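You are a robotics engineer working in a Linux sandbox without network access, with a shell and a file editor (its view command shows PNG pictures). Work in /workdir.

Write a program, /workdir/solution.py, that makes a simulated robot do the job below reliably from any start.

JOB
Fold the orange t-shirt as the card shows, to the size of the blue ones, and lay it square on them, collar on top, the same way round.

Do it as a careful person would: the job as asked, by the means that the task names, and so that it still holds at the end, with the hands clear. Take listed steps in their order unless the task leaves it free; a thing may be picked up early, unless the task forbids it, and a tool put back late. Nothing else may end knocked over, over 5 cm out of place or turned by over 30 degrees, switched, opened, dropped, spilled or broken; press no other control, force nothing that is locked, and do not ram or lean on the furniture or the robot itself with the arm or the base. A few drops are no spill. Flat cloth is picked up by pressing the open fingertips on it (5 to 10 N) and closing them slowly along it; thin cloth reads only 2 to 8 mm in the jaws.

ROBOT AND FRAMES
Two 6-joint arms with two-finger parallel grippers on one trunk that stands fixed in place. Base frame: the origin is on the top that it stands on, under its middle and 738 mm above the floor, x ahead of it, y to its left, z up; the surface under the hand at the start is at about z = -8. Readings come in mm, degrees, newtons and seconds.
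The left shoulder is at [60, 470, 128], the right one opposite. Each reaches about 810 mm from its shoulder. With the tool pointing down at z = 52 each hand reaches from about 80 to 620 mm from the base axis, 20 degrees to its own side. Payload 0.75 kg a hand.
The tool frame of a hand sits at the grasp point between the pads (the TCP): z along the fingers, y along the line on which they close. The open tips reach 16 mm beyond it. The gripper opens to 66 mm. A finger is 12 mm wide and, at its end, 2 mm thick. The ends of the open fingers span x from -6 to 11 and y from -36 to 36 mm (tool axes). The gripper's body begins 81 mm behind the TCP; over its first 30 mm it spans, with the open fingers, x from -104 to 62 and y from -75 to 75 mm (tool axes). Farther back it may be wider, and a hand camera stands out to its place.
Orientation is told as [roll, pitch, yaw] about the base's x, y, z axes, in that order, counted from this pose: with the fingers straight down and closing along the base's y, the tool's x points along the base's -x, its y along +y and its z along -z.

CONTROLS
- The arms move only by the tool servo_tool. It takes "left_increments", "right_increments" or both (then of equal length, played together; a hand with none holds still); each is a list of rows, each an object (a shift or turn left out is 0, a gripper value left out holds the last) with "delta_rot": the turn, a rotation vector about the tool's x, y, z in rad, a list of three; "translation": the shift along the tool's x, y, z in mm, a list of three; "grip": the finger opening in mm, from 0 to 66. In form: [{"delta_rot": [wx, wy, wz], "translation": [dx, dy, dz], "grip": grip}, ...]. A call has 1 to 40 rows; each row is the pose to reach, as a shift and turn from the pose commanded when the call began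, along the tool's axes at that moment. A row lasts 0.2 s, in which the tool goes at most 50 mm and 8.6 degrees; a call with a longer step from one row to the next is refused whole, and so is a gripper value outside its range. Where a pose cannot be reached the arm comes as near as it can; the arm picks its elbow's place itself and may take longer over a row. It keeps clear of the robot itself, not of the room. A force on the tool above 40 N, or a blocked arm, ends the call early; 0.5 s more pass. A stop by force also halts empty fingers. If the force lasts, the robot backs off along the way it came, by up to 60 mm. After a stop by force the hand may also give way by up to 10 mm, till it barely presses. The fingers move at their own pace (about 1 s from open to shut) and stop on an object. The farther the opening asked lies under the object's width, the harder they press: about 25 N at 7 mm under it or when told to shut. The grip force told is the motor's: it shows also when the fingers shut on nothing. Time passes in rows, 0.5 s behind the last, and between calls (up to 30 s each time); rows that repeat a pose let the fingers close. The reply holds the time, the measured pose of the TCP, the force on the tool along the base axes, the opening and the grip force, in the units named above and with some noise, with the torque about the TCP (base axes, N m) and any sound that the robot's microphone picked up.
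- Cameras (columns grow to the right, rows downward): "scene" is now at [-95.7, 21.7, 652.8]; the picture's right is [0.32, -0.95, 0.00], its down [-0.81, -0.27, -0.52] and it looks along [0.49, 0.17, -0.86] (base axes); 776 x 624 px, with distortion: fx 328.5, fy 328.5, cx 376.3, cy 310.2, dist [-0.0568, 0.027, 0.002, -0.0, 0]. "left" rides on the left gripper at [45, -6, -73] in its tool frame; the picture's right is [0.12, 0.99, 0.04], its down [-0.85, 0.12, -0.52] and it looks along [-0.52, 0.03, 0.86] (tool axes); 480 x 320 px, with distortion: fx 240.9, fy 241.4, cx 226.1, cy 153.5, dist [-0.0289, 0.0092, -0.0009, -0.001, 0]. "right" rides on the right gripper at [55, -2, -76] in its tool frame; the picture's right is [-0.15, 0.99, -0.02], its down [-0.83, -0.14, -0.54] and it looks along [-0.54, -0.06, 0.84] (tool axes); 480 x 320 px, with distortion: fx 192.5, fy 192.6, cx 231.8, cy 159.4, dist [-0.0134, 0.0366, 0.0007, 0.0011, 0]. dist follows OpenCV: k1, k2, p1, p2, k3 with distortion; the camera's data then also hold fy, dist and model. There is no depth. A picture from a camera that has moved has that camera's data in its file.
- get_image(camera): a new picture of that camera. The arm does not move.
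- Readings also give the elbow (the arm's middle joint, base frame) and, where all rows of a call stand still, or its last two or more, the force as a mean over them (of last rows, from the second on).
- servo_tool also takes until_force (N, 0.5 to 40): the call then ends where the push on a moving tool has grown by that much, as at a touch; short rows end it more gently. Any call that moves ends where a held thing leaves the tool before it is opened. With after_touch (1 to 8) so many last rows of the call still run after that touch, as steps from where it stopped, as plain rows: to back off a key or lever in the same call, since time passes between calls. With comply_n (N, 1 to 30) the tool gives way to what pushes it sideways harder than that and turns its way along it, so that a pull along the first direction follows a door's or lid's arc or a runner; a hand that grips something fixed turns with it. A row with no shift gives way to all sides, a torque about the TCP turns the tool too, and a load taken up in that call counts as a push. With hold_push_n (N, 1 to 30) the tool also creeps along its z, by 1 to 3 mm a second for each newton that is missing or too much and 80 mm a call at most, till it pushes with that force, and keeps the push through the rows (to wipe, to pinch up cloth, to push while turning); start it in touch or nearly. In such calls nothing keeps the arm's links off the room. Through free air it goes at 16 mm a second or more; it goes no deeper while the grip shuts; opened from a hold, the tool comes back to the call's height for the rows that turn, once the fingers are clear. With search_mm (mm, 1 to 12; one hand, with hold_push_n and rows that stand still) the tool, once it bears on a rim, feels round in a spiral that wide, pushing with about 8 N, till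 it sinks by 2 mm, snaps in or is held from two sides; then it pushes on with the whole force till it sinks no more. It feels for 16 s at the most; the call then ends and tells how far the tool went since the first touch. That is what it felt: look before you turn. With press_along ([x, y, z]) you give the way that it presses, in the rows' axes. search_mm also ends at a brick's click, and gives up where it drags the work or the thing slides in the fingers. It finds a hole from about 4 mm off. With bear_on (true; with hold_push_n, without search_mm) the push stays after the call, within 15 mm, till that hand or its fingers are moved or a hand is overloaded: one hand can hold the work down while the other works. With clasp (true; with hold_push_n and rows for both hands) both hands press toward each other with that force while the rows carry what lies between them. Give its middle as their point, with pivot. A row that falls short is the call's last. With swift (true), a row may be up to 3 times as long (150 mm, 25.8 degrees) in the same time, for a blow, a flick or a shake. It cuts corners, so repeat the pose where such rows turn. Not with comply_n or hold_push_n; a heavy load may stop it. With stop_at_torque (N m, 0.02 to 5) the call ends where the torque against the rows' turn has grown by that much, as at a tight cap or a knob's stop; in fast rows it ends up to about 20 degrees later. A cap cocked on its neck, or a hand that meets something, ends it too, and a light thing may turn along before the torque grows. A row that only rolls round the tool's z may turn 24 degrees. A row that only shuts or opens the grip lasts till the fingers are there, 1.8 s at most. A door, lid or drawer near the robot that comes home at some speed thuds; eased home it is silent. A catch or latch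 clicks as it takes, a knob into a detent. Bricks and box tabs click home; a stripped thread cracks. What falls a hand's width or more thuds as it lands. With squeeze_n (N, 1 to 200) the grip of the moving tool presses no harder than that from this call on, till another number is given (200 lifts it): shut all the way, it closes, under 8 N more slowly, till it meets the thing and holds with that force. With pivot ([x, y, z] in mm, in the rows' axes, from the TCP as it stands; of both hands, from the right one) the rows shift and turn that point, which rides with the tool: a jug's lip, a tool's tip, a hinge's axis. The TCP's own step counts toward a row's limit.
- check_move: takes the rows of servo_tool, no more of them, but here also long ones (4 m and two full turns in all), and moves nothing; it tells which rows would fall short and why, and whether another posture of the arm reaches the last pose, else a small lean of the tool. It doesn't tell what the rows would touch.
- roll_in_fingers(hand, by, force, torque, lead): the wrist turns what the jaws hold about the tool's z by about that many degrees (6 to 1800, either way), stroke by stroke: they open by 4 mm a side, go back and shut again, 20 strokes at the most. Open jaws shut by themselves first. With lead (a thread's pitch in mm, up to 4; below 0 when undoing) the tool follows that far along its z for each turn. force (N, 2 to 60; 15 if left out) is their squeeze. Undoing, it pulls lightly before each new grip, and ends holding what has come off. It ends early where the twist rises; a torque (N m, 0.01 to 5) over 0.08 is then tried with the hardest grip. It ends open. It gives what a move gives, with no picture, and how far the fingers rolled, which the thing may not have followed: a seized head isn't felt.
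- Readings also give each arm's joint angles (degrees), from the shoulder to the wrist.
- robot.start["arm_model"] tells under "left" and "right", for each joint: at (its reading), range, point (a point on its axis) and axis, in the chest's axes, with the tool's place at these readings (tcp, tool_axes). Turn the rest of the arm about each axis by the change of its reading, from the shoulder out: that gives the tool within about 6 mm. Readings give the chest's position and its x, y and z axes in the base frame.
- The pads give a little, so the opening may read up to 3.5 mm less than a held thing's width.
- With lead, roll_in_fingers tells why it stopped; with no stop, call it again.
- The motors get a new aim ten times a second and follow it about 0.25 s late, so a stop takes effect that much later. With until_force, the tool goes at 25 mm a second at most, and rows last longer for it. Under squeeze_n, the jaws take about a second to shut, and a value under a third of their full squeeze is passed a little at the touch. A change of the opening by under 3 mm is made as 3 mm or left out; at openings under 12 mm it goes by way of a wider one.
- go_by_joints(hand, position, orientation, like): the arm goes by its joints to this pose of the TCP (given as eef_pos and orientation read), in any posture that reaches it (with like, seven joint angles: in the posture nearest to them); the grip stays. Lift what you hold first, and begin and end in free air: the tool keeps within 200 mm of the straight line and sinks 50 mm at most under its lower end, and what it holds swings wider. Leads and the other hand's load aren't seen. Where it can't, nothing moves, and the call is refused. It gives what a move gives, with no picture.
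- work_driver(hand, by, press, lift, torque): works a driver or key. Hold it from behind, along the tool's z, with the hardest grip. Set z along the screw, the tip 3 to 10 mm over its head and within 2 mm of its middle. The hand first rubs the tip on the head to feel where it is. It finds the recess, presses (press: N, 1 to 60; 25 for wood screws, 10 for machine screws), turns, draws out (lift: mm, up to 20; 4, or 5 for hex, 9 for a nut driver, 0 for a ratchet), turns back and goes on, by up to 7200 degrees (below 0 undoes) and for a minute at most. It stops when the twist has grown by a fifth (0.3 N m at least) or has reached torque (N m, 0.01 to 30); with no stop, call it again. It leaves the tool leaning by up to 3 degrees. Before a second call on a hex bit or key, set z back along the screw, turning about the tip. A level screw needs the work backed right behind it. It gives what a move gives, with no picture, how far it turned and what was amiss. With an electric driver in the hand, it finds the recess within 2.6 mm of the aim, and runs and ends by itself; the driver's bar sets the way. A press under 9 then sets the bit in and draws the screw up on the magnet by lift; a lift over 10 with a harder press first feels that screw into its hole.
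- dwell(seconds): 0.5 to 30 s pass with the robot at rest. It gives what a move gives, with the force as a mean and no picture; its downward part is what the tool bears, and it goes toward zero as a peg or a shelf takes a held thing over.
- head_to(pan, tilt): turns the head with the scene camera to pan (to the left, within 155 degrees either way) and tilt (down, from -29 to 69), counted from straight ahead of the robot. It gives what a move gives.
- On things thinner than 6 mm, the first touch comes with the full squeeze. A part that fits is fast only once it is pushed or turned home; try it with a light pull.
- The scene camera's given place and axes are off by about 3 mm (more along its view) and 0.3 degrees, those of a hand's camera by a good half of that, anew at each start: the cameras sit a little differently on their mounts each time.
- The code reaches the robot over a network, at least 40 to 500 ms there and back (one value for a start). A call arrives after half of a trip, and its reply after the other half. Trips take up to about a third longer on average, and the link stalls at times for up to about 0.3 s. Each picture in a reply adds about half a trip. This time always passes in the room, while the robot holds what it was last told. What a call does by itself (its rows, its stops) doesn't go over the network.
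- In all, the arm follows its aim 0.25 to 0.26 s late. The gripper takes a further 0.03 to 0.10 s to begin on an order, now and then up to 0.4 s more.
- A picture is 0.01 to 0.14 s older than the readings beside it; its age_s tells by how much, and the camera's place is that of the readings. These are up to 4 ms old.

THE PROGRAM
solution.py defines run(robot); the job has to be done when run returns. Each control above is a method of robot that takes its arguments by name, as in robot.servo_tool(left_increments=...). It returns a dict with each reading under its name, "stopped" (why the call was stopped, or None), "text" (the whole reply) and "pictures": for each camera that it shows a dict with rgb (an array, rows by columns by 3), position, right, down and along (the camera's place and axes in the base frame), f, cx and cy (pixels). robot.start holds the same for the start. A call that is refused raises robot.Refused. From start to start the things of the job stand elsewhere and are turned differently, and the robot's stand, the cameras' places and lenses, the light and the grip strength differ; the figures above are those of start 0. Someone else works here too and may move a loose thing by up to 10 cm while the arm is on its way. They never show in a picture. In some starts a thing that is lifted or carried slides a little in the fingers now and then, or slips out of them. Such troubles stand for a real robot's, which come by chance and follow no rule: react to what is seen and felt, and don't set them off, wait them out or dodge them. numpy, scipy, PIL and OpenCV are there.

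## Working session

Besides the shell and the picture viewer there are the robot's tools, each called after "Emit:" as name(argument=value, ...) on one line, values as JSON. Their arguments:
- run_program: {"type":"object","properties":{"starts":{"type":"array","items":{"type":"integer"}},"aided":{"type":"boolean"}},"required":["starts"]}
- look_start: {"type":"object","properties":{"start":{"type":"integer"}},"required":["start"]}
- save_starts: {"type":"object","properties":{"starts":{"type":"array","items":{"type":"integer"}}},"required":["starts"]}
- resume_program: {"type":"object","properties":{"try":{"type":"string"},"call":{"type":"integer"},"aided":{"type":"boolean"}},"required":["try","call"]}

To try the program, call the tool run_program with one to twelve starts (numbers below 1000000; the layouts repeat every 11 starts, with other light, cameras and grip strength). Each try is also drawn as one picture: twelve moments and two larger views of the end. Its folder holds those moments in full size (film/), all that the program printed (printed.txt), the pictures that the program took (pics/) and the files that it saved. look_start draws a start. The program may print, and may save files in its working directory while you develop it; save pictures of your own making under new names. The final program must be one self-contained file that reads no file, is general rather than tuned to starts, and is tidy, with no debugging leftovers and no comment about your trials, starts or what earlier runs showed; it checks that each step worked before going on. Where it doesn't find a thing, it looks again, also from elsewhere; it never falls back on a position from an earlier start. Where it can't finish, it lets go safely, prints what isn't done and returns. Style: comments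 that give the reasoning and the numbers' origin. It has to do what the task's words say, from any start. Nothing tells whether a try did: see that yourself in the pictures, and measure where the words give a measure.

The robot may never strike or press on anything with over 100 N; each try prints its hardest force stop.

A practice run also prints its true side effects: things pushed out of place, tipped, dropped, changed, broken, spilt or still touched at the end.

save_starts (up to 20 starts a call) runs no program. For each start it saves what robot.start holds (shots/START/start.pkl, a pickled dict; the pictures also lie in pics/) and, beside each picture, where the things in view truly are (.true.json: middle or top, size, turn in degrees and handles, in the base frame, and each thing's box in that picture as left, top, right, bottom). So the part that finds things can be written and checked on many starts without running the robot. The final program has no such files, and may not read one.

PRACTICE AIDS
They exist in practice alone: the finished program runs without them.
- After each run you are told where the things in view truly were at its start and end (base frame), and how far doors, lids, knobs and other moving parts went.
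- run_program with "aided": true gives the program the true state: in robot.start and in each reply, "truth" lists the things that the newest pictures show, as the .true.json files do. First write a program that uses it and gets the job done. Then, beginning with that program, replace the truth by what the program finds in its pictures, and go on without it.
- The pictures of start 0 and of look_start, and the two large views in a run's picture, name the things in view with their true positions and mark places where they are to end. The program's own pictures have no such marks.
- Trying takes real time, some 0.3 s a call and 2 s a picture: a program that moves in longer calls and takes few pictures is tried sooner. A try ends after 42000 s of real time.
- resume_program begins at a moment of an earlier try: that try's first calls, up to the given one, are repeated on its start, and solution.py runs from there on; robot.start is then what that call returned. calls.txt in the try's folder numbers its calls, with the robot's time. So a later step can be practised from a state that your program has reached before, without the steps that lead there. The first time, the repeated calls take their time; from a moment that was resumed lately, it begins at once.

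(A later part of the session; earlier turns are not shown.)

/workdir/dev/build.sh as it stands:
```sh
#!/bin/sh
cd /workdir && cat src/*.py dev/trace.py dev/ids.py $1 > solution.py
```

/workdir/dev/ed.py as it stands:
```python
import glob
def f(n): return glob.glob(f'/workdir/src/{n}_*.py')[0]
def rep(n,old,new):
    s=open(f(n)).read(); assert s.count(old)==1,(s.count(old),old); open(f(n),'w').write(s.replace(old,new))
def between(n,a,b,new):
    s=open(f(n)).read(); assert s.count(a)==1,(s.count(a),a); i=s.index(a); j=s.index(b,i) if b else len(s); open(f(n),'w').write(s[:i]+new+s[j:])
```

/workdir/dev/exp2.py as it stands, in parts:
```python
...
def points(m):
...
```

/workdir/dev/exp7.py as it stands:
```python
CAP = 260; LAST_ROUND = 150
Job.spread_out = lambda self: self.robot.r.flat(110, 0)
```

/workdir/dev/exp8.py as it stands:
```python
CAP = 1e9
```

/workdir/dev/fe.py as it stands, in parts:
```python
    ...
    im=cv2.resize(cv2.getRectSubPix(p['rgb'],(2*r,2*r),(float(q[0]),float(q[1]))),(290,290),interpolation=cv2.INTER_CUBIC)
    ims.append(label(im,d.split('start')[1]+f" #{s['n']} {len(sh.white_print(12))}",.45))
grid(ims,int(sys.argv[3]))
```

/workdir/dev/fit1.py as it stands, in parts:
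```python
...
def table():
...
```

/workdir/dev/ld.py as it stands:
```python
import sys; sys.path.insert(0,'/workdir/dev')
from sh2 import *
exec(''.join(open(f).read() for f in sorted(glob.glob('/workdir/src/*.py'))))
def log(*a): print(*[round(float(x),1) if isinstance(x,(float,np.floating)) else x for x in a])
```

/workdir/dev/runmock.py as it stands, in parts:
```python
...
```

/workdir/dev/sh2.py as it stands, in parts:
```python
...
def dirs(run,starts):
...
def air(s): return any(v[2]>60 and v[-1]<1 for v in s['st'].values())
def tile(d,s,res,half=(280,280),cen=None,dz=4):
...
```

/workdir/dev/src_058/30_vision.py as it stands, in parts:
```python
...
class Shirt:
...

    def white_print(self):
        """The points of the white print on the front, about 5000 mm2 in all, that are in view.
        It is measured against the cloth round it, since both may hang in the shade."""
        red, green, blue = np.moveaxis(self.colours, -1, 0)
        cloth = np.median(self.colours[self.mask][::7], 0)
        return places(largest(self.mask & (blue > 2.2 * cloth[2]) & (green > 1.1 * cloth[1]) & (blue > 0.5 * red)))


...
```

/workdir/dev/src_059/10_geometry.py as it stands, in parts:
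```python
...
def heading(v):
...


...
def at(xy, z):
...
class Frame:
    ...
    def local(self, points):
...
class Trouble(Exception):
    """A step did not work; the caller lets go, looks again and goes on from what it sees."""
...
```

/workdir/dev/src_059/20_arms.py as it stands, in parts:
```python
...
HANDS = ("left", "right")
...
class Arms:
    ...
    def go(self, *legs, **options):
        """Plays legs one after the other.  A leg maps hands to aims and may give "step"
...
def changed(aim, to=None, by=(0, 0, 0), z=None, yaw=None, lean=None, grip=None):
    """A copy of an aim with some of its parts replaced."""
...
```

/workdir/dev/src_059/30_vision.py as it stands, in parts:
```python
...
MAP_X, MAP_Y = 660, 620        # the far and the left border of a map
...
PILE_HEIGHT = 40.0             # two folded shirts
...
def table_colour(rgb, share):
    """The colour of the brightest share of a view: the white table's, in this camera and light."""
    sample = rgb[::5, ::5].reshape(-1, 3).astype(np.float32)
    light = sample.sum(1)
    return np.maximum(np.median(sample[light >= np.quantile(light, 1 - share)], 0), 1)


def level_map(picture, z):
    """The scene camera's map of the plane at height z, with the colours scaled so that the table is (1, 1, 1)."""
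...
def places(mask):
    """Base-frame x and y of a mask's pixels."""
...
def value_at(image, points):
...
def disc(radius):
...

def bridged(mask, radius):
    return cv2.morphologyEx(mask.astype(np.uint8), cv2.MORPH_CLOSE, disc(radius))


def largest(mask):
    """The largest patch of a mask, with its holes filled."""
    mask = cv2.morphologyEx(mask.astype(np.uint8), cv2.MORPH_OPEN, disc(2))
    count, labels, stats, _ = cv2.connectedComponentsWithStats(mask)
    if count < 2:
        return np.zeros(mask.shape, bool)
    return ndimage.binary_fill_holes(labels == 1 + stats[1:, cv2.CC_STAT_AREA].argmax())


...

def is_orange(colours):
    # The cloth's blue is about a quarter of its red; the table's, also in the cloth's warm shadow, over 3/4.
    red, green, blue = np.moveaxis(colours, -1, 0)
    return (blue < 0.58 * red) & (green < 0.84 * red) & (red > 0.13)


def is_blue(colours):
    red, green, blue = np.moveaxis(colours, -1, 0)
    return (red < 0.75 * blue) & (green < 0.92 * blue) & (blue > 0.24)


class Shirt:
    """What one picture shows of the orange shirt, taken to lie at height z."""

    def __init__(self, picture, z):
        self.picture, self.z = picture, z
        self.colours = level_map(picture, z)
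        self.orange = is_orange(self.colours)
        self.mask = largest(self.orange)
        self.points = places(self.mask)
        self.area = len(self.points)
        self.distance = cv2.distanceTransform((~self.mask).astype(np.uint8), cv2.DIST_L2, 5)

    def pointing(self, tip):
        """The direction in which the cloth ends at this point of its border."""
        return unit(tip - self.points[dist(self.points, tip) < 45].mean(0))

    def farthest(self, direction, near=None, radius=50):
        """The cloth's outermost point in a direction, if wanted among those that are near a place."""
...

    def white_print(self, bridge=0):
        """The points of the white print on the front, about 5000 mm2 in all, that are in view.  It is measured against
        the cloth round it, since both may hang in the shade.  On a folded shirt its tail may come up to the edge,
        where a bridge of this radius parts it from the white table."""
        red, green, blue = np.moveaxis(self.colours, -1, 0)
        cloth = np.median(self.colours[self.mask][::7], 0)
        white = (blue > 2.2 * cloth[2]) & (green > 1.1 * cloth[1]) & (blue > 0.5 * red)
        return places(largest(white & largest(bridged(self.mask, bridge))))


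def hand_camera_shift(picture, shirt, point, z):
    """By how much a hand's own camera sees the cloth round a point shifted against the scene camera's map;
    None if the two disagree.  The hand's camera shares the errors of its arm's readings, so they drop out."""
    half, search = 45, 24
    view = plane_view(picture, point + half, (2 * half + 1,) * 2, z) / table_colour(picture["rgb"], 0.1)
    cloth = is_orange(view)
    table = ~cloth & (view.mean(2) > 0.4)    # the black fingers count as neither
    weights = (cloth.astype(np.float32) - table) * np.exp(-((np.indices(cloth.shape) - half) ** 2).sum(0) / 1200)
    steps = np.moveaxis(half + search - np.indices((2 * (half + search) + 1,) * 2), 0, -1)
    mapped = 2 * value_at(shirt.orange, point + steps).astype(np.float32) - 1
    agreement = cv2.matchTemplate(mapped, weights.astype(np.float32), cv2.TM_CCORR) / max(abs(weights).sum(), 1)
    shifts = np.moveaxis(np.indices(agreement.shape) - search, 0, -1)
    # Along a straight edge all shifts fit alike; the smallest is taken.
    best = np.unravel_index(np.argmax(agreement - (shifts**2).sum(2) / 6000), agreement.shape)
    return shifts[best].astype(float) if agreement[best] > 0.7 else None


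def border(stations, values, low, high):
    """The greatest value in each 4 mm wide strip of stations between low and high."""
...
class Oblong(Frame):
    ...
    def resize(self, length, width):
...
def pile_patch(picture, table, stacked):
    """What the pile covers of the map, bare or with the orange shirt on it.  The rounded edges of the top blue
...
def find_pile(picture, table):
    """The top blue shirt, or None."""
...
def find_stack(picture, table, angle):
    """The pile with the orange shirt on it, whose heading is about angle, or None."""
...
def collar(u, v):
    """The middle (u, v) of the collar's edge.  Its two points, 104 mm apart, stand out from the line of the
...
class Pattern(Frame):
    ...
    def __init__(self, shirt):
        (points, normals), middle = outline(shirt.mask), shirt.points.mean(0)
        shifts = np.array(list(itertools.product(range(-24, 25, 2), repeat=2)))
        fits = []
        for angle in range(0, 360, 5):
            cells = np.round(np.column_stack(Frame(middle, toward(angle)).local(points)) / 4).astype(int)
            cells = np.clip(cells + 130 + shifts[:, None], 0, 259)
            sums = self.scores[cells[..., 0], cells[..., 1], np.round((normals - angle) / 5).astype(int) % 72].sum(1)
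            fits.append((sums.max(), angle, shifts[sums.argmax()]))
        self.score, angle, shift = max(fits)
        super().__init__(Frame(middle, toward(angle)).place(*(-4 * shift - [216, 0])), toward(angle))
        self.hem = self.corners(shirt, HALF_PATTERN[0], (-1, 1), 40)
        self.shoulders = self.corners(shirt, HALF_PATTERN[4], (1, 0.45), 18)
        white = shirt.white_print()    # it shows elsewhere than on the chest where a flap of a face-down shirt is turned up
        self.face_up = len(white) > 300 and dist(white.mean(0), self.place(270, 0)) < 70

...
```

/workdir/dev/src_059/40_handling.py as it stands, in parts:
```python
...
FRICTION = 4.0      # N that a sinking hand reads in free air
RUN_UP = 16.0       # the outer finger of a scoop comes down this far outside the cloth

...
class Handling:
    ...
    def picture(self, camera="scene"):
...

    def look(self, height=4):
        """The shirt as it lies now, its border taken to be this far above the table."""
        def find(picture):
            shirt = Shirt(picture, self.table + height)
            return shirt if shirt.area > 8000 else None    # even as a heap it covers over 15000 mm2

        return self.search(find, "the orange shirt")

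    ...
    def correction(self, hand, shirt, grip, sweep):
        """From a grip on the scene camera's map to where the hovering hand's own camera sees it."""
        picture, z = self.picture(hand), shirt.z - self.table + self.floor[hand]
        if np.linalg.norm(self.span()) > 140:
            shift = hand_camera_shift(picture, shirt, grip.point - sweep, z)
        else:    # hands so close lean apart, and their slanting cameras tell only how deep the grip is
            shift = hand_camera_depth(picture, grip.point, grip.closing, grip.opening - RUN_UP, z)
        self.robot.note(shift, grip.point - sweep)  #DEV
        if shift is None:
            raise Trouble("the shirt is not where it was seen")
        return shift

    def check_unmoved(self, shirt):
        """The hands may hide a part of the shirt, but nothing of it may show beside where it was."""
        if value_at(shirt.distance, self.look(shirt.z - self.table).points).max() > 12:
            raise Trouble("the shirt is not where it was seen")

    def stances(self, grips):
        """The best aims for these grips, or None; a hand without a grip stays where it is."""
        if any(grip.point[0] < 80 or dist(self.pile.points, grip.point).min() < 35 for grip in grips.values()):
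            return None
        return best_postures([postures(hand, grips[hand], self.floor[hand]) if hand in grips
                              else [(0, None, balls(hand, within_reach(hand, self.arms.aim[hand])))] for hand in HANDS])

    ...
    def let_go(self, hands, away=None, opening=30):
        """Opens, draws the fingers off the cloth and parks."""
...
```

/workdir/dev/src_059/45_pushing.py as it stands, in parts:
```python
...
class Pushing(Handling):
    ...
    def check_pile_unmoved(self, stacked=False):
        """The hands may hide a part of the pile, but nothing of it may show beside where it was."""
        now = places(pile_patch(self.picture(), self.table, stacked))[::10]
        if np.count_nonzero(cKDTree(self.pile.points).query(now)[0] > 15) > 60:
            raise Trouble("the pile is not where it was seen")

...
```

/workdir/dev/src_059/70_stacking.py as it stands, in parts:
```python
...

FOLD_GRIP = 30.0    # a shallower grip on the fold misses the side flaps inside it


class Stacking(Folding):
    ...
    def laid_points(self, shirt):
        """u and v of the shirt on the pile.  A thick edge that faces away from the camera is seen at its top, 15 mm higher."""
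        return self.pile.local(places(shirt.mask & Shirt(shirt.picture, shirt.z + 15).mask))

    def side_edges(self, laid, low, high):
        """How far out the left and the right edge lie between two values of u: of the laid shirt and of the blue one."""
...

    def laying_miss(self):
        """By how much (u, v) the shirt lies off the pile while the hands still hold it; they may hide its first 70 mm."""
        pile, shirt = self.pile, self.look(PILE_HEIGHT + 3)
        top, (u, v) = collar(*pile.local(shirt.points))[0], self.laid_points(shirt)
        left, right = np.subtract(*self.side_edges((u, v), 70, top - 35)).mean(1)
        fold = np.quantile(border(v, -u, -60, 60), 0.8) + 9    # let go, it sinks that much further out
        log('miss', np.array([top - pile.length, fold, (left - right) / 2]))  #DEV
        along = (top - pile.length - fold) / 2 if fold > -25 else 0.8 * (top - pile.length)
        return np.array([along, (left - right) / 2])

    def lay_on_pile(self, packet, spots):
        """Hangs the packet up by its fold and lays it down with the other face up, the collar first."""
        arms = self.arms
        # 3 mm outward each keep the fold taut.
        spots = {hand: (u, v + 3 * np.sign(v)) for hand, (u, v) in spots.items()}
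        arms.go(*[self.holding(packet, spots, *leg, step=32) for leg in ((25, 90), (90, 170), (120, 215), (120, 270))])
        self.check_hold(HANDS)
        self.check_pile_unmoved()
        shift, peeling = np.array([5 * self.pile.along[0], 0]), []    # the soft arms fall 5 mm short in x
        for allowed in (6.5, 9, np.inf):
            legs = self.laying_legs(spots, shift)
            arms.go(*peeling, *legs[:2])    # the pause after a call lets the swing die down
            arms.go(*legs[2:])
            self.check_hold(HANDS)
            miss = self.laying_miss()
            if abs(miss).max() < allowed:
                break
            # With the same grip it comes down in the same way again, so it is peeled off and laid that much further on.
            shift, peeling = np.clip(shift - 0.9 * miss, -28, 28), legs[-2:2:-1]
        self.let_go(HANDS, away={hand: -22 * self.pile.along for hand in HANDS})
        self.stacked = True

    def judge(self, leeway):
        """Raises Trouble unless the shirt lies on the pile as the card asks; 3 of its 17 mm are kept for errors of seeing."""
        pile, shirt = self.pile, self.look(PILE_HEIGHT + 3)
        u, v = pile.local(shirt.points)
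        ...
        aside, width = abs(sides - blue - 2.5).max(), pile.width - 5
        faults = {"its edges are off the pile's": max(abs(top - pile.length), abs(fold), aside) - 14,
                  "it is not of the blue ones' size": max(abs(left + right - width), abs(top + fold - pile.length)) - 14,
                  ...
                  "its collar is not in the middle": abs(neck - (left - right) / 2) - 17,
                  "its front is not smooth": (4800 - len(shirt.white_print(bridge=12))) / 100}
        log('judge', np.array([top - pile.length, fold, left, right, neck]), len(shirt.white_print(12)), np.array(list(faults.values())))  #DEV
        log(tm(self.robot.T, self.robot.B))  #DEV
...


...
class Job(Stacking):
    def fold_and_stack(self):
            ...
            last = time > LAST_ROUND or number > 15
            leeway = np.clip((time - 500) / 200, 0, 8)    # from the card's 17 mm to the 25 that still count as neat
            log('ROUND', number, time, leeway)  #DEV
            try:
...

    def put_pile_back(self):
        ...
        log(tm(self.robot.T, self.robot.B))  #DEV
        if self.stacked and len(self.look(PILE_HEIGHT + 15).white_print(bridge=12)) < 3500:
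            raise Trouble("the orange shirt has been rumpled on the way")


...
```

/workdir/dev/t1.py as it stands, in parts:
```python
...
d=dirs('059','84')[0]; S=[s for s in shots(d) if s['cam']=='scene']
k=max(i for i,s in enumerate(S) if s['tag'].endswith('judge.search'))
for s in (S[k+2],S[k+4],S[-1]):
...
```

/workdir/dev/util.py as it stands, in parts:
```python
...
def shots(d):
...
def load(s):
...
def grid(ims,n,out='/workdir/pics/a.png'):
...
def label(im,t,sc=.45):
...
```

View /workdir/pics/a.png

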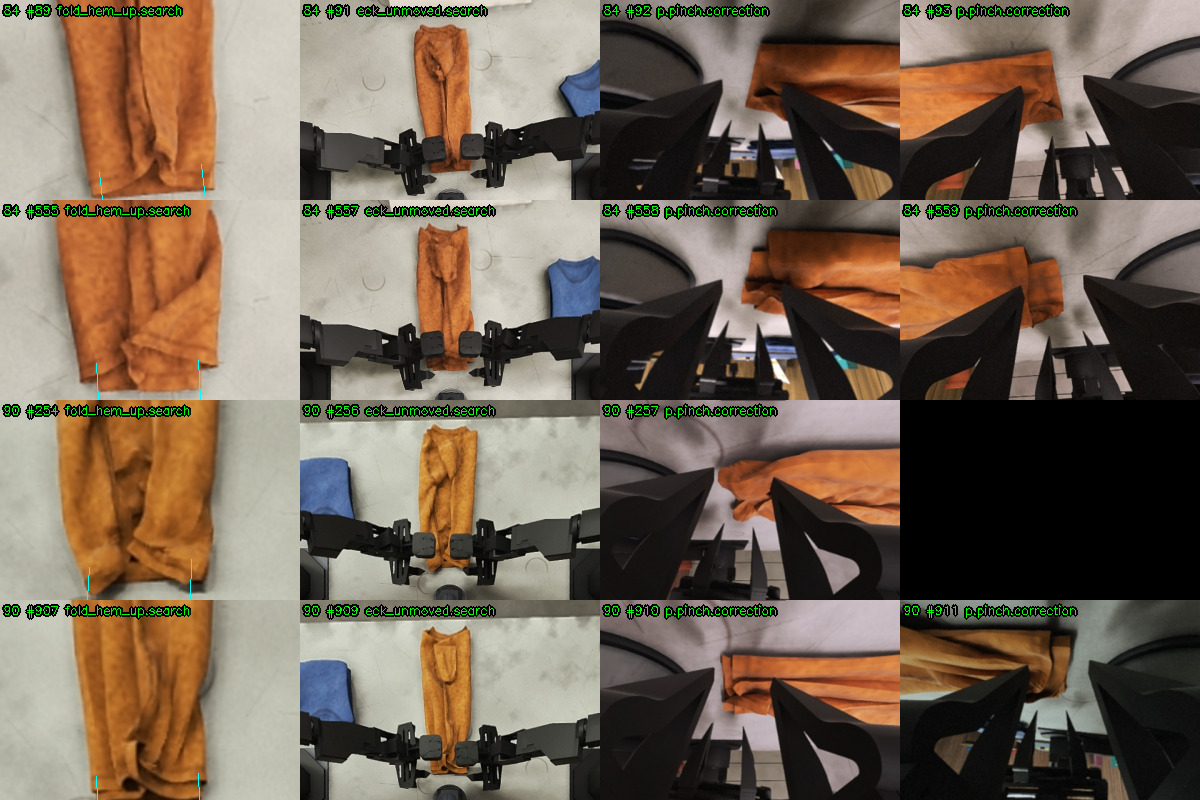

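```bash
cd /workdir && python3 - <<'E'
exec(open('/workdir/dev/ed.py').read())
between(30,'def is_orange','def is_blue','''def is_orange(colours):
    # The cloth's blue is about a quarter of its red; the table's, also in the cloth's warm shadow, over 3/4.
    # Where a picture is overexposed, red is cut off at the table's level and the cloth turns a pale yellow.
    red, green, blue = np.moveaxis(colours, -1, 0)
    glare = np.clip((red - 0.88) / 0.08, 0, 1)
    return (blue < (0.58 + 0.18 * glare) * red) & (green < (0.84 + 0.2 * glare) * red) & (red > 0.13)


''')
between(30,'def bridged','def largest','''def bridged(mask, radius):
    """The mask with its gaps closed that a disc of this radius does not pass, and what they lead to filled."""
    wide = ndimage.binary_fill_holes(cv2.dilate(mask.astype(np.uint8), disc(radius)))
    return cv2.erode(wide.astype(np.uint8), disc(radius)) > 0


''')
between(30,'class Shirt:','        self.points = places(self.mask)','''class Shirt:
    """What one picture shows of the orange shirt, taken to lie at height z.  Once it is folded, the white
    print may come up to its edge; a bridge of some mm then parts that from the white table."""

    def __init__(self, picture, z, bridge=0):
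        self.picture, self.z = picture, z
        self.colours = level_map(picture, z)
        self.orange = is_orange(self.colours)
        self.mask = bridged(largest(self.orange), bridge)
''')
between(30,'    def white_print(self','\n\ndef hand_camera_shift','''    def white_print(self):
        """The points of the white print on the front, about 5000 mm2 in all, that are in view.
        It is measured against the cloth round it, since both may hang in the shade."""
        red, green, blue = np.moveaxis(self.colours, -1, 0)
        least = np.minimum(np.median(self.colours[self.mask][::7], 0) * [1, 1.1, 2.2], 0.85)
        return places(largest(self.mask & (blue > least[2]) & (green > least[1]) & (blue > 0.5 * red)))
''')
rep(40,'def look(self, height=4):','def look(self, height=4, bridge=0):')
rep(40,'Shirt(picture, self.table + height)','Shirt(picture, self.table + height, bridge)')
between(40,'''        if shift is None:
            raise Trouble("the shirt is not where it was seen")''','    def stances','''        if shift is None:
            self.check_unmoved(shirt)
            return np.zeros(2)
        return shift

    def check_unmoved(self, shirt):
        """The hands may hide a part of the shirt, but nothing of it may show beside where it was."""
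        away = value_at(shirt.distance, Shirt(self.picture(), shirt.z).points)
        if np.any((away > 12) & (away < MOVED)):
            raise Trouble("the shirt is not where it was seen")

''')
rep(40,'''RUN_UP = 16.0 ''','''MOVED = 120.0       # someone may move a thing by 100 mm; what shows further off is another thing
RUN_UP = 16.0 ''')
between(45,'        now = places(pile_patch(self.picture()','            raise Trouble("the pile is not where it was seen")','''        away = cKDTree(self.pile.points).query(places(pile_patch(self.picture(), self.table, stacked))[::10])[0]
        if np.count_nonzero((away > 15) & (away < MOVED)) > 60:
''')
s=open(f(70)).read().replace('white_print(bridge=12)','white_print()').replace('white_print(12)','white_print()').replace('self.look(PILE_HEIGHT + 3)','self.look(PILE_HEIGHT + 3, BRIDGE)').replace('self.look(PILE_HEIGHT + 15)','self.look(PILE_HEIGHT + 15, BRIDGE)').replace('shirt.z + 15).mask','shirt.z + 15, BRIDGE).mask')
open(f(70),'w').write(s)
rep(70,'''inside it
''','''inside it
BRIDGE = 14         # half of the longest stretch along which the print's tail meets the edge
''')
E
cat > dev/t3.py <<'E'
exec(open('/workdir/dev/ld.py').read())
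def old(colours):
    red, green, blue = np.moveaxis(colours, -1, 0)
    return (blue < 0.58 * red) & (green < 0.84 * red) & (red > 0.13)
ims=[]
for run,st,idx in (('059','85',(0,12,40,90)),('058','73',(14,22)),('055','48',(14,22)),('058','71',(14,22)),('058','79',(14,22))):
    d=dirs(run,st)[0]; S=[s for s in shots(d) if s['cam']=='scene']
    for k in idx:
        s=S[k]; sh=Shirt(load(s),s['z']+4); o=largest(old(sh.colours)); print(st,sh.area,o.sum(),np.quantile(sh.colours[ndimage.binary_erosion(sh.mask,iterations=5)],(.5,.9),axis=0).round(2).tolist(),len(sh.white_print()))
        im=np.clip(sh.colours*230,0,255).astype(np.uint8)
        for mm,col in ((o,(0,0,255)),(sh.orange,(255,0,0))): cv2.drawContours(im,cv2.findContours(mm.astype(np.uint8),1,1)[0],-1,col,1)
        c=sh.points.mean(0); ims.append(label(cv2.resize(cv2.getRectSubPix(im,(480,440),(MAP_Y-c[1],MAP_X-c[0])),(300,275),interpolation=cv2.INTER_AREA),st))
grid(ims,4)
E
python3 dev/t3.py | sed -E 's/([0-9]\.[0-9]{2})[0-9]*/\1/g'
```

```text
85 33765 29234 [[0.99, 0.78, 0.45], [1.0, 0.92, 0.52]] 0
85 57918 31111 [[1.0, 0.81, 0.46], [1.0, 0.94, 0.54]] 0
85 48363 40484 [[0.99, 0.78, 0.45], [1.0, 0.89, 0.5]] 0
85 48406 41040 [[0.99, 0.78, 0.44], [1.0, 0.89, 0.5]] 0
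73 106290 105776 [[0.88, 0.54, 0.27], [0.96, 0.62, 0.32]] 0
73 38481 38396 [[0.9, 0.55, 0.27], [0.97, 0.63, 0.31]] 0
48 152381 151735 [[0.8, 0.42, 0.21], [0.9, 0.54, 0.28]] 9927
48 32500 31957 [[0.83, 0.45, 0.22], [0.91, 0.54, 0.25]] 0
71 77752 77112 [[0.82, 0.45, 0.19], [0.92, 0.58, 0.27]] 0
71 72905 72286 [[0.82, 0.46, 0.2], [0.93, 0.61, 0.29]] 17
79 144673 143689 [[1.04, 0.54, 0.34], [1.12, 0.63, 0.4]] 0
79 36274 35888 [[0.97, 0.49, 0.32], [1.05, 0.58, 0.38]] 0
```

View /workdir/pics/a.png

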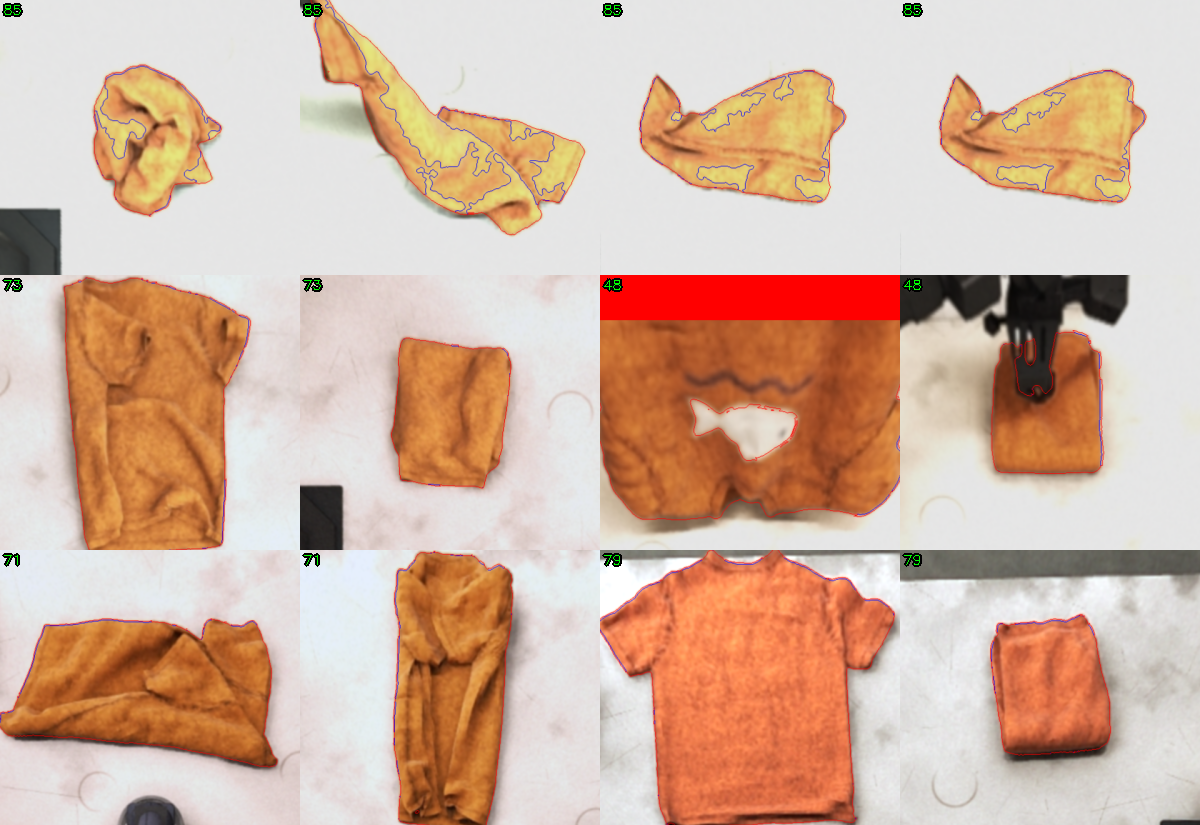

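```bash
cd /workdir && sed -i 's/0.58 + 0.18 \* glare/0.58 + 0.14 * glare/' src/30_vision.py && cat > dev/t4.py <<'E'
exec(open('/workdir/dev/ld.py').read())
def old(colours):
    red, green, blue = np.moveaxis(colours, -1, 0)
    return (blue < 0.58 * red) & (green < 0.84 * red) & (red > 0.13)
R=[]
for d in dirs('055,056,058,059','all'):
    H=[s for s in shots(d) if s['cam']!='scene'][:24]; w=[]
    for s in H:
        im=load(s)['rgb']; c=cv2.GaussianBlur(im.astype(np.float32),(0,0),1.5)/table_colour(im,.1); w.append(((is_orange(c)&~old(c)).mean(),s['file']))
    R.append(max(w))
print([(round(a,3),b[13:]) for a,b in sorted(R)[-6:]])
for st,gains in (('85',(1,1.2,1.4)),('64',(1,.8,.65)),('51',(1,.8,.65)),('48',(1,1.3,1.6)),('90',(1,1.5,1.9)),('88',(1,1.4,1.7))):
    d=dirs('055,056,059',st)[-1]; S=[s for s in shots(d) if 'see_pile' in s['tag']]
    for g in gains:
        o=[]
        for s in S[1:3]:
            p=load(s); p['rgb']=np.clip(p['rgb']*float(g),0,255).astype(np.uint8); P=find_pile(p,s['z']); o+=[None if P is None else np.array([*P.middle,heading(P.along),P.width,P.length])]
        print(st,g,*o,Shirt(p,s['z']+4).area)
E
python3 dev/t4.py
```

```text
[(np.float64(0.01), '/056_start63/pics/193_left.png'), (np.float64(0.01), '/058_start70/pics/159_left.png'), (np.float64(0.014), '/058_start78/pics/126_left.png'), (np.float64(0.023), '/058_start76/pics/159_right.png'), (np.float64(0.025), '/055_start55/pics/109_left.png'), (np.float64(0.041), '/055_start38/pics/085_right.png')]
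85 1 [ 183.  -195.1  -13.3  177.8  213.5] [ 309.2 -378.1    0.9  174.   214.5] 33682
85 1.2 [ 184.  -191.1  -14.6  168.6  213.2] [ 308.6 -376.2   -0.3  172.5  213.2] 33589
85 1.4 None None 32518
64 1 [ 271.   221.6 -123.6  186.2  213.6] [315.3 383.8 178.6 175.1 215.3] 32119
64 0.8 [ 271.   221.6 -123.6  186.4  213.6] [315.8 383.8 178.6 175.1 214.6] 32143
64 0.65 [ 271.1  221.6 -123.6  186.2  213.6] [315.4 383.8 178.6 175.1 215.3] 32149
51 1 [ 308.7 -439.6   28.2  179.8  211.5] [ 308.6 -439.4   28.2  179.5  211. ] 38604
51 0.8 [ 308.7 -439.6   28.3  179.5  211.5] [ 308.7 -439.5   28.3  179.5  211. ] 38629
51 0.65 [ 308.7 -439.5   28.2  179.5  211.5] [ 308.8 -439.5   28.3  179.5  211.4] 38612
48 1 [ 129.4 -167.6    8.   177.8  212. ] [ 309.9 -377.9    3.3  169.4  215.7] 34062
48 1.3 [ 129.3 -167.4    8.   177.5  211.9] [ 309.6 -376.9    2.3  170.2  215.2] 34619
48 1.6 [ 129.4 -167.     7.9  176.8  212.1] [ 309.5 -375.     2.   173.2  215.3] 34173
90 1 [ 310.8  309.8 -161.6  179.9  214.4] [ 316.6  380.5 -179.5  171.   212.8] 31968
90 1.5 [ 310.1  309.6 -161.7  179.   213.6] [ 316.1  379.8 -179.6  171.   211.9] 32179
90 1.9 [ 309.3  309.2 -161.9  178.7  212.6] [311.7 378.4 179.4 172.  218.7] 31778
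88 1 [ 222.8 -188.1    2.9  179.2  213.8] [ 312.1 -377.8    2.9  167.3  217.5] 32329
88 1.4 [ 222.6 -187.8    2.9  179.3  214.5] [ 311.9 -377.5    2.6  168.3  219.8] 32122
88 1.7 [ 222.4 -187.6    2.9  178.8  214.2] [ 312.2 -376.6    1.9  168.7  218.2] 32405
```

```bash
cd /workdir && cat > dev/t5.py <<'E'
exec(open('/workdir/dev/ld.py').read())
def old(colours):
    red, green, blue = np.moveaxis(colours, -1, 0)
    return (blue < 0.58 * red) & (green < 0.84 * red) & (red > 0.13)
ims=[]
for f in ('058_start78/pics/126_left','058_start76/pics/159_right','055_start55/pics/109_left','055_start38/pics/085_right'):
    im=cv2.imread(f'/workdir/runs/{f}.png')[:,:,::-1].copy(); c=cv2.GaussianBlur(im.astype(np.float32),(0,0),1.5)/table_colour(im,.1); print(table_colour(im,.1)); im[is_orange(c)&~old(c)]=(0,255,0); ims.append(cv2.resize(im,(300,200)))
grid(ims,4)
E
python3 dev/t5.py
```

```text
[167. 172. 170.]
[172. 166. 144.]
[237. 216. 204.]
[210. 136. 127.]
```

View /workdir/pics/a.png

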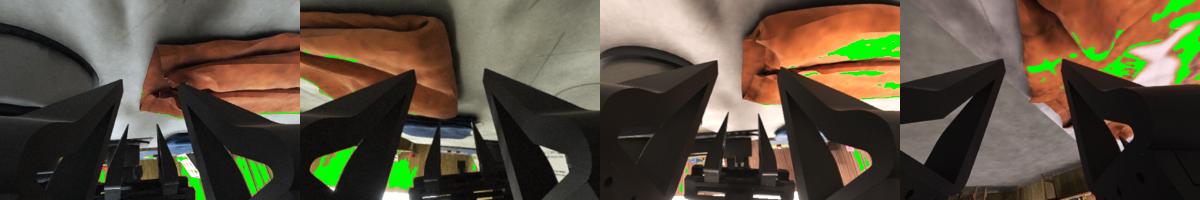

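```bash
cd /workdir && python3 - <<'E'
exec(open('/workdir/dev/ed.py').read())
rep(30,'light = sample.sum(1)','light = sample.min(1)')
rep(30,'The colour of the brightest share','The colour of the whitest share')
between(30,'def is_orange','class Shirt:','''def glare(channel):
    """1 where a colour channel may be cut off at the table's level, as it is in an overexposed picture."""
    return np.clip((channel - 0.88) / 0.08, 0, 1)


def is_orange(colours):
    # The cloth's blue is about a quarter of its red; the table's, also in the cloth's warm shadow, over 3/4.
    red, green, blue = np.moveaxis(colours, -1, 0)
    return (blue < (0.58 + 0.14 * glare(red)) * red) & (green < (0.84 + 0.2 * glare(red)) * red) & (red > 0.13)


def is_blue(colours):
    red, green, blue = np.moveaxis(colours, -1, 0)
    return (red < 0.75 * blue) & (green < (0.92 + 0.1 * glare(blue)) * blue) & (blue > 0.24)


''')
E
cat > dev/t6.py <<'E'
exec(open('/workdir/dev/ld.py').read())
np.set_printoptions(precision=0,suppress=True)
for d in dirs('056,058,059','all'):
    S=[s for s in shots(d) if s['cam']=='scene']
    for k,b in enumerate(S[:-1]):
        if not S[k+1]['tag'].endswith('judge.search') or not air(b) and min(v[-1] for v in b['st'].values())>1: continue
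        P=[s for s in S[:k] if 'see_pile' in s['tag']]; J=Job.__new__(Job); J.pile=pile=find_pile(load(P[-1]),b['z']); f=find_pile(load(P[0]),b['z']); pile.resize(f.length,f.width); o=[]
        for s,lo in ((b,100),(S[k+1],25)):
            sh=Shirt(load(s),s['z']+43,BRIDGE); top=collar(*pile.local(sh.points))[0]; u,v=J.laid_points(sh)
            e=np.subtract(*J.side_edges((u,v),lo,top-35)); l,r=np.median(e,1); F=border(v,-u,-48,48); F2=border(v,-u,-72,72)
            o+=[np.array([(l-r)/2,np.median(F),120*np.polyfit(4*np.arange(24),F,1)[0]])]
        print(d[-2:],round(heading(pile.along)),*o,'corner',np.array([F2[:8].max(),F2[-8:].max()])-np.median(F2),'rot',np.array([(e[0]-e[1])[:8].mean()/2,(e[0]-e[1])[-8:].mean()/2]),len(sh.white_print()))
E
python3 dev/t6.py
```

```text
57 179 [ -6. -20. -21.] [  1. -15. -17.] corner [ 8. -3.] rot [-0.  1.] 5308
57 179 [  2. -18.  -4.] [  0. -14.  -8.] corner [ 7. -2.] rot [ 1. -0.] 5550
58 178 [-2. -7. -3.] [-3.  1.  6.] corner [0. 3.] rot [-1. -2.] 5205
59 -3 [ 10. -19. -63.] [ 1. -1. -4.] corner [ 1. -3.] rot [-7.  8.] 5460
59 -3 [   1. -106.   -1.] [-1.  0. -8.] corner [ 1. -4.] rot [-2.  3.] 5353
60 179 [-0. -2. -5.] [ 3.  5. -8.] corner [ 4. -1.] rot [11. -0.] 5543
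60 178 [ 5. -2. -2.] [  3.   5. -12.] corner [ 7. -2.] rot [5. 3.] 5477
61 172 [ 1.  7. -4.] [ -1.  10. -20.] corner [12. -6.] rot [ 3. -5.] 4912
63 -2 [  -2. -100.  -12.] [ -3. -10.  -2.] corner [-0. -1.] rot [-4. -3.] 5124
64 179 [  3. -10.   4.] [-1. -5.  5.] corner [-0.  4.] rot [-6.  6.] 5687
65 176 [  6. -11.   2.] [5. 2. 2.] corner [2. 3.] rot [0. 7.] 6038
65 -180 [ -8. -11.   9.] [  1. -12.   2.] corner [2. 2.] rot [2. 2.] 6075
66 -6 [ -2.   1. -47.] [-5. 14.  0.] corner [-2. -2.] rot [-6. -0.] 5031
68 177 [ -7.   8. -24.] [  2.   1. -26.] corner [11. -7.] rot [ 4. -0.] 3495
68 178 [-21.  10. -32.] [  7.  16. -34.] corner [15. -7.] rot [21. -3.] 6001
69 178 [  2. -10.   7.] [ 1. -0.  2.] corner [1. 3.] rot [1. 1.] 5204
72 178 [  2. -15.  -9.] [-0. -8. -2.] corner [3. 2.] rot [-3.  2.] 5968
73 -6 [  1. -88. -16.] [-2. 12. -4.] corner [-0. -3.] rot [-3.  2.] 6214
74 0 [  -2.  -97. -160.] [-2. -2. -1.] corner [-1. -2.] rot [-1. -1.] 5334
75 179 [ -1. -14.   3.] [-3. -9.  3.] corner [2. 3.] rot [-4. -1.] 6176
76 179 [  1. -15.   6.] [-1. -8.  0.] corner [1. 1.] rot [-1.  2.] 5343
76 -176 [ -1. -16.  17.] [  1. -11.   2.] corner [-2.  4.] rot [ 3. -2.] 5513
77 -3 [  3. -96.  34.] [ 2. -3. 11.] corner [-6.  2.] rot [2. 4.] 5807
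78 -1 [  2. -98.  -4.] [-3. 11.  4.] corner [-1.  0.] rot [-7.  3.] 6492
79 179 [  1. -11. -18.] [-0. -8. -4.] corner [ 4. -2.] rot [0. 2.] 5161
79 -180 [ -2. -12. -21.] [ -1. -11. -27.] corner [14. -5.] rot [ 3. -3.] 4845
80 178 [ 1. -7. -2.] [ 3. -4. -8.] corner [6. 0.] rot [7. 3.] 5630
81 -4 [  -8. -103.   12.] [-8. -5. -2.] corner [-1. -2.] rot [-8. -6.] 4873
82 178 [ 1. -6.  2.] [ 1. -0. -6.] corner [ 3. -1.] rot [2. 1.] 5702
83 178 [ -1. -11. -10.] [ -1.  -4. -10.] corner [ 6. -1.] rot [ 2. -2.] 5098
84 -5 [  6. -91.  -9.] [ 3. 12.  5.] corner [-2.  1.] rot [1. 7.] 5691
84 -5 [   0. -114.  -17.] [-0.  3. -3.] corner [ 0. -2.] rot [-2.  1.] 6112
86 178 [  1. -12.  -6.] [-0. -1. -6.] corner [1. 1.] rot [-2. -0.] 4953
86 179 [ -4. -10.  11.] [-4. -2. 11.] corner [-3. 10.] rot [-3. -3.] 5622
86 180 [ -3. -17.   3.] [-4.  3. -4.] corner [-0. -1.] rot [-4. -4.] 4665
86 -179 [  4. -18.   8.] [2. 0. 5.] corner [-0.  3.] rot [-1.  5.] 5052
87 177 [ -0. -12.   2.] [ 1. -2. -7.] corner [7. 1.] rot [ 4. -0.] 5422
88 -2 [  0. -98.   5.] [-3. -5.  1.] corner [-1. -1.] rot [-6.  3.] 4630
88 -1 [ -3. -23. -46.] [-2.  1.  9.] corner [-5.  1.] rot [-6. -2.] 4940
89 -3 [  1. -93. -20.] [-3.  5. -1.] corner [-0. -1.] rot [-8.  4.] 5079
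89 -5 [ -9. -93. -22.] [-9.  7.  2.] corner [-2. -0.] rot [ -6. -10.] 5158
89 -3 [ -2. -95.   7.] [-6.  7. -6.] corner [ 2. -2.] rot [-10.  -0.] 5480
89 -3 [ -1. -93.  -6.] [-5.  4. -3.] corner [ 1. -2.] rot [-11.   2.] 4874
90 177 [  0. -14. -17.] [  3.  -1. -32.] corner [16. -7.] rot [ 7. -2.] 6332
90 178 [ -0. -10. -24.] [  0.  -7. -18.] corner [11. -3.] rot [4. 0.] 5816
90 179 [ -0. -12. -18.] [  3. -10. -22.] corner [13. -5.] rot [ 6. -4.] 6022
90 179 [  6.  -6. -28.] [  2.  -3. -28.] corner [20. -4.] rot [-2.  9.] 5200
91 178 [ 0. -7. 18.] [-2. -9. 15.] corner [-2. 10.] rot [-8.  1.] 6056
91 178 [ 2. -1.  2.] [ 0.  7. -4.] corner [5. 3.] rot [-3.  5.] 5503
91 178 [-0.  1.  5.] [-2.  4. 14.] corner [-2.  8.] rot [-6. -7.] 5063
91 178 [ 4. -9.  3.] [ 2. -8. -4.] corner [5. 1.] rot [-3.  4.] 4646
```

```bash
cd /workdir && python3 - <<'E'
exec(open('/workdir/dev/ed.py').read())
between(70,'    def laying_miss','    def lay_on_pile','''    def laying_miss(self):
        """By how much (u, v) the shirt lies off the pile while the hands still hold it, and the slope of its fold.
        Where the fold is the near end, the hands hide most of the first 100 mm."""
        pile, shirt = self.pile, self.look(PILE_HEIGHT + 3, BRIDGE)
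        top, (u, v) = collar(*pile.local(shirt.points))[0], self.laid_points(shirt)
        left, right = np.median(np.subtract(*self.side_edges((u, v), 100, top - 35)), 1)
        edge = border(v, -u, -48, 48) + 9    # let go, the fold sinks that much further out
        fold = np.quantile(edge, 0.7)
        along = (top - pile.length - fold) / 2 if fold > -25 else 0.8 * (top - pile.length)
        slope = np.polyfit(4 * np.arange(len(edge)), edge, 1)[0] if pile.along[0] < 0 else 0
        log('miss', np.array([top - pile.length, fold, (left - right) / 2, 120 * slope]))  #DEV
        return np.array([along, (left - right) / 2]), slope

''')
rep(70,'            miss = self.laying_miss()','            miss, slope = self.laying_miss()')
rep(70,'''        self.let_go(HANDS, away={hand: -22 * self.pile.along''','''        if abs(slope) > 0.06:    # the corner that stands out is pushed in only a little, or it would raise a pleat
            arms.go({hand: changed(arms.aim[hand], by=at(np.clip(-slope * v, -14, 8) * self.pile.along, 0))
                     for hand, (_, v) in spots.items()})
        self.let_go(HANDS, away={hand: -22 * self.pile.along''')
between(70,'        faults = {','        log(\'judge\'','''        faults = {"its edges are off the pile's": max(abs(top - pile.length), abs(fold), aside) - 15,
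                  "it is not of the blue ones' size": max(abs(left + right - width), abs(top + fold - pile.length)) - 15,
                  "a part of it sticks out": max(bulge, -u.min() - fold, points) - 9,
                  "it is not square": lopsided - 20,
                  "its collar is not in the middle": abs(neck - (left - right) / 2) - 17,
                  "its front is not smooth": (4500 - len(shirt.white_print())) / 100}
''')
rep(70,'3 of its 17 mm','2 of its 17 mm')
rep(70,'np.clip((time - 500) / 200, 0, 8)','np.clip((time - 350) / 170, 0, 8)')
E
cat > dev/t7.py <<'E'
exec(open('/workdir/dev/ld.py').read())
import re
ims=[]
d=dirs('059','90')[0]; L=open(d+'/log.txt').read().split('\n'); S=shots(d)
i=[i for i,l in enumerate(L) if l.startswith('size') and ' -59' in l][0]
print('\n'.join(x[:190] for x in L[i-6:i+1])); n=int(L[i-1].split()[0])
for s in [s for s in S if s['n']<=n and s['cam']=='scene'][-3:]: ims.append(tile(d,s,2.4,(280,400)))
d=dirs('059','91')[0]; L=open(d+'/log.txt').read().split('\n'); S=shots(d)
i=[i for i,l in enumerate(L) if 'does not come off' in l][0]
print('\n'.join(x[:150] for x in L[i-40:i+10] if 'grab' in x or x.startswith('uncover'))); n=[int(x.split()[0]) for x in L[:i] if re.match(r'\d+ t=',x)][-1]
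for s in [s for s in S if s['n']<=n and s['cam']=='scene'][-6::2]: ims.append(tile(d,s,1.2,(140,200),cen=(330,60),dz=50))
grid(ims,3)
E
python3 dev/t7.py
```

```text
371 t=812.8 r=9335 servo fold_right_side.fold_side.pinch | l [ 145.4 -142.6 -4. -39.7 14.1 -10.4 2.6] g24 F[ 0 14 4] | r [ 496.6 -132.7 -4.2 5.3 7.5 2.6 2.1] g25 F[-4 -3 2]
fold 106.76 79.43 0.00 81.00
372 t=816.9 r=9400 servo fold.fold_right_side.fold_side | l [129.5 -0.1 2.5 41.1 2.5 -28.3 2.6] g24 F[ 1 -12 -4] | r [476.2 57.2 3.5 5.7 31.5 6.6 2.1] g24 F[ -7 -12 4]
373 t=818.8 r=9431 servo fold_right_side.fold_side.let_go | l [127.4 21.4 76.1 41.3 2.3 -27.7 23.7] g0 F[ 0 0 -8] | r [476.2 77.9 58.2 6. 35.7 11.9 24.2] g0 F[ 0 -1 -5]
374 t=822.9 r=9489 servo let_go.park.travel | l [296.4 438.7 226.6 -0.3 -0.9 0.1 50.7] g0 F[-6 0 -6] | r [ 300.8 -438.6 222.9 0.1 -1. -0. 49.7] g0 F[ 6 1 -1]
375 t=None r=9493 get_i fold_and_stack.fold.search
size [330.  243.9] -59.57 w 158.13 l 359.86 beyond 51.04
uncover 3524 0 53.00
466 t=882.0 r=11308 servo uncover_pile.put_aside.grab | r [323.6 61.2 172.4 63.7 8.5 17.1 0. ] g26 F[ 1 4 -4]
uncover 3522 0 49.50
471 t=893.6 r=11354 servo uncover_pile.put_aside.grab | r [324.4 59.1 172.5 63.4 8.7 17.2 0. ] g0 F[ 1 2 -5]
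uncover 3501 0 46.00
476 t=904.7 r=11399 servo uncover_pile.put_aside.grab | r [326. 59.2 173.1 63.4 8.6 17. 0. ] g20 F[ 0 2 -5]
uncover 3474 0 42.50
481 t=916.7 r=11453 servo uncover_pile.put_aside.grab | r [325.3 58.8 172.9 63.4 8.5 17. 0. ] g16 F[ 1 2 -7]
uncover 3432 0 39.00
486 t=928.1 r=11518 servo uncover_pile.put_aside.grab | r [327. 58.9 173. 63.2 8.6 17.2 0. ] g9 F[ 0 2 -6]
uncover 3431 0 53.00
493 t=941.0 r=11564 servo uncover_pile.put_aside.grab | r [325.5 59.1 171.6 63.4 8.7 17.1 0. ] g14 F[ 0 2 -6]
```

View /workdir/pics/a.png

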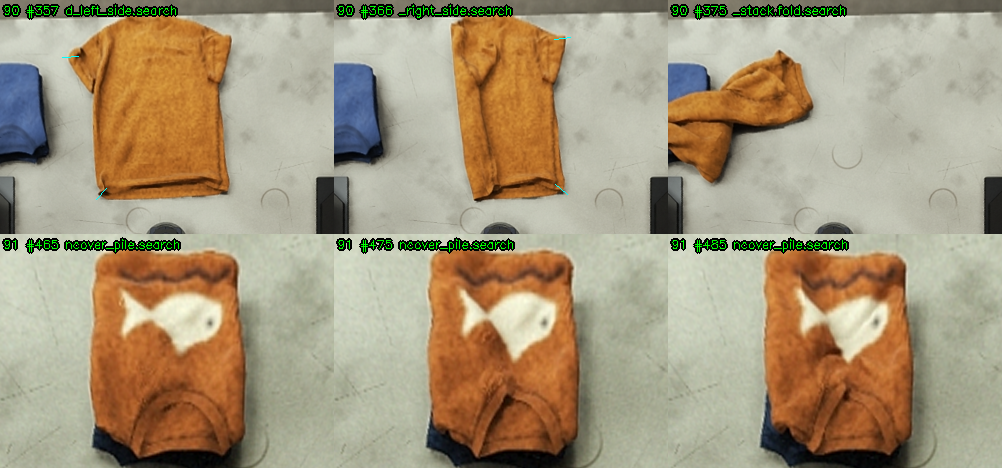

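```bash
cd /workdir && sh dev/build.sh dev/exp7.py && timeout 500 python3 dev/runmock.py down 0,6 2>&1 | tail -4; grep -hE '^(GAP|TROUBLE|RETRY|miss)|Error' runs/mock_start[06]/log.txt | cut -c1-100 | head -20; cat > dev/t8.py <<'E'
exec(open('/workdir/dev/ld.py').read())
# replay the unmoved checks of a run with the present code
n=0
for d in dirs('059','84,82,88'):
    S=[s for s in shots(d) if s['cam']=='scene']
    for k,s in enumerate(S):
        if s['tag'].endswith('check_unmoved.search'):
            J=Job.__new__(Job); J.picture=lambda: load(s); z=8 if 'hem' in S[k-1]['tag'] else 14 if 'slide' in S[k-1]['tag'] else 20; n+=1
            try: J.check_unmoved(Shirt(load(S[k-1]),s['z']+z))
            except Trouble: print('moved',d,s['n'])
    s=S[-1]; print(d[-2:],len(Shirt(load(s),s['z']+55,BRIDGE).white_print()))
    if d.endswith('84'):
        J=Job.__new__(Job); J.table=s['z']; J.pile=find_stack(load(S[-2]),J.table,50); J.picture=lambda: load(s); J.check_pile_unmoved(True); print('84 ok')
print(n)
E
python3 dev/t8.py && sh dev/build.sh dev/exp8.py && cp -r src dev/src_060
```

```text
start 0 robot s 302 busy 90 real 17
Not done: the orange shirt does not lie neatly on the pile: its front is not smooth.
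Not done: the pile is not back in its place as it should be: the orange shirt has been rumpled on the way.
start 6 robot s 323 busy 93 real 19
RETRY it is folded to 138 by 429 mm, with 10 mm sticking out
RETRY it is folded to 153 by 231 mm, with 10 mm sticking out
RETRY it is folded to 157 by 234 mm, with 9 mm sticking out
miss [-9.1 -5.3 -9.   0. ]
miss [-25.6  -7.3   8.    0. ]
miss [-18.2 -14.3  -0.7   0. ]
RETRY its front is not smooth
RETRY it is folded to 140 by 428 mm, with 10 mm sticking out
miss [ 10.3 -11.8  -1.5  -1.3]
miss [-11.    1.5   0.8   7.5]
RETRY its front is not smooth
miss [ 22.2 -12.5   1.    0.2]
miss [-22.1   8.4  -0.5  -2.6]
miss [-22.8  -5.5   0.5  -0.7]
RETRY its front is not smooth
82 5630
84 0
84 ok
88 4847
24
```

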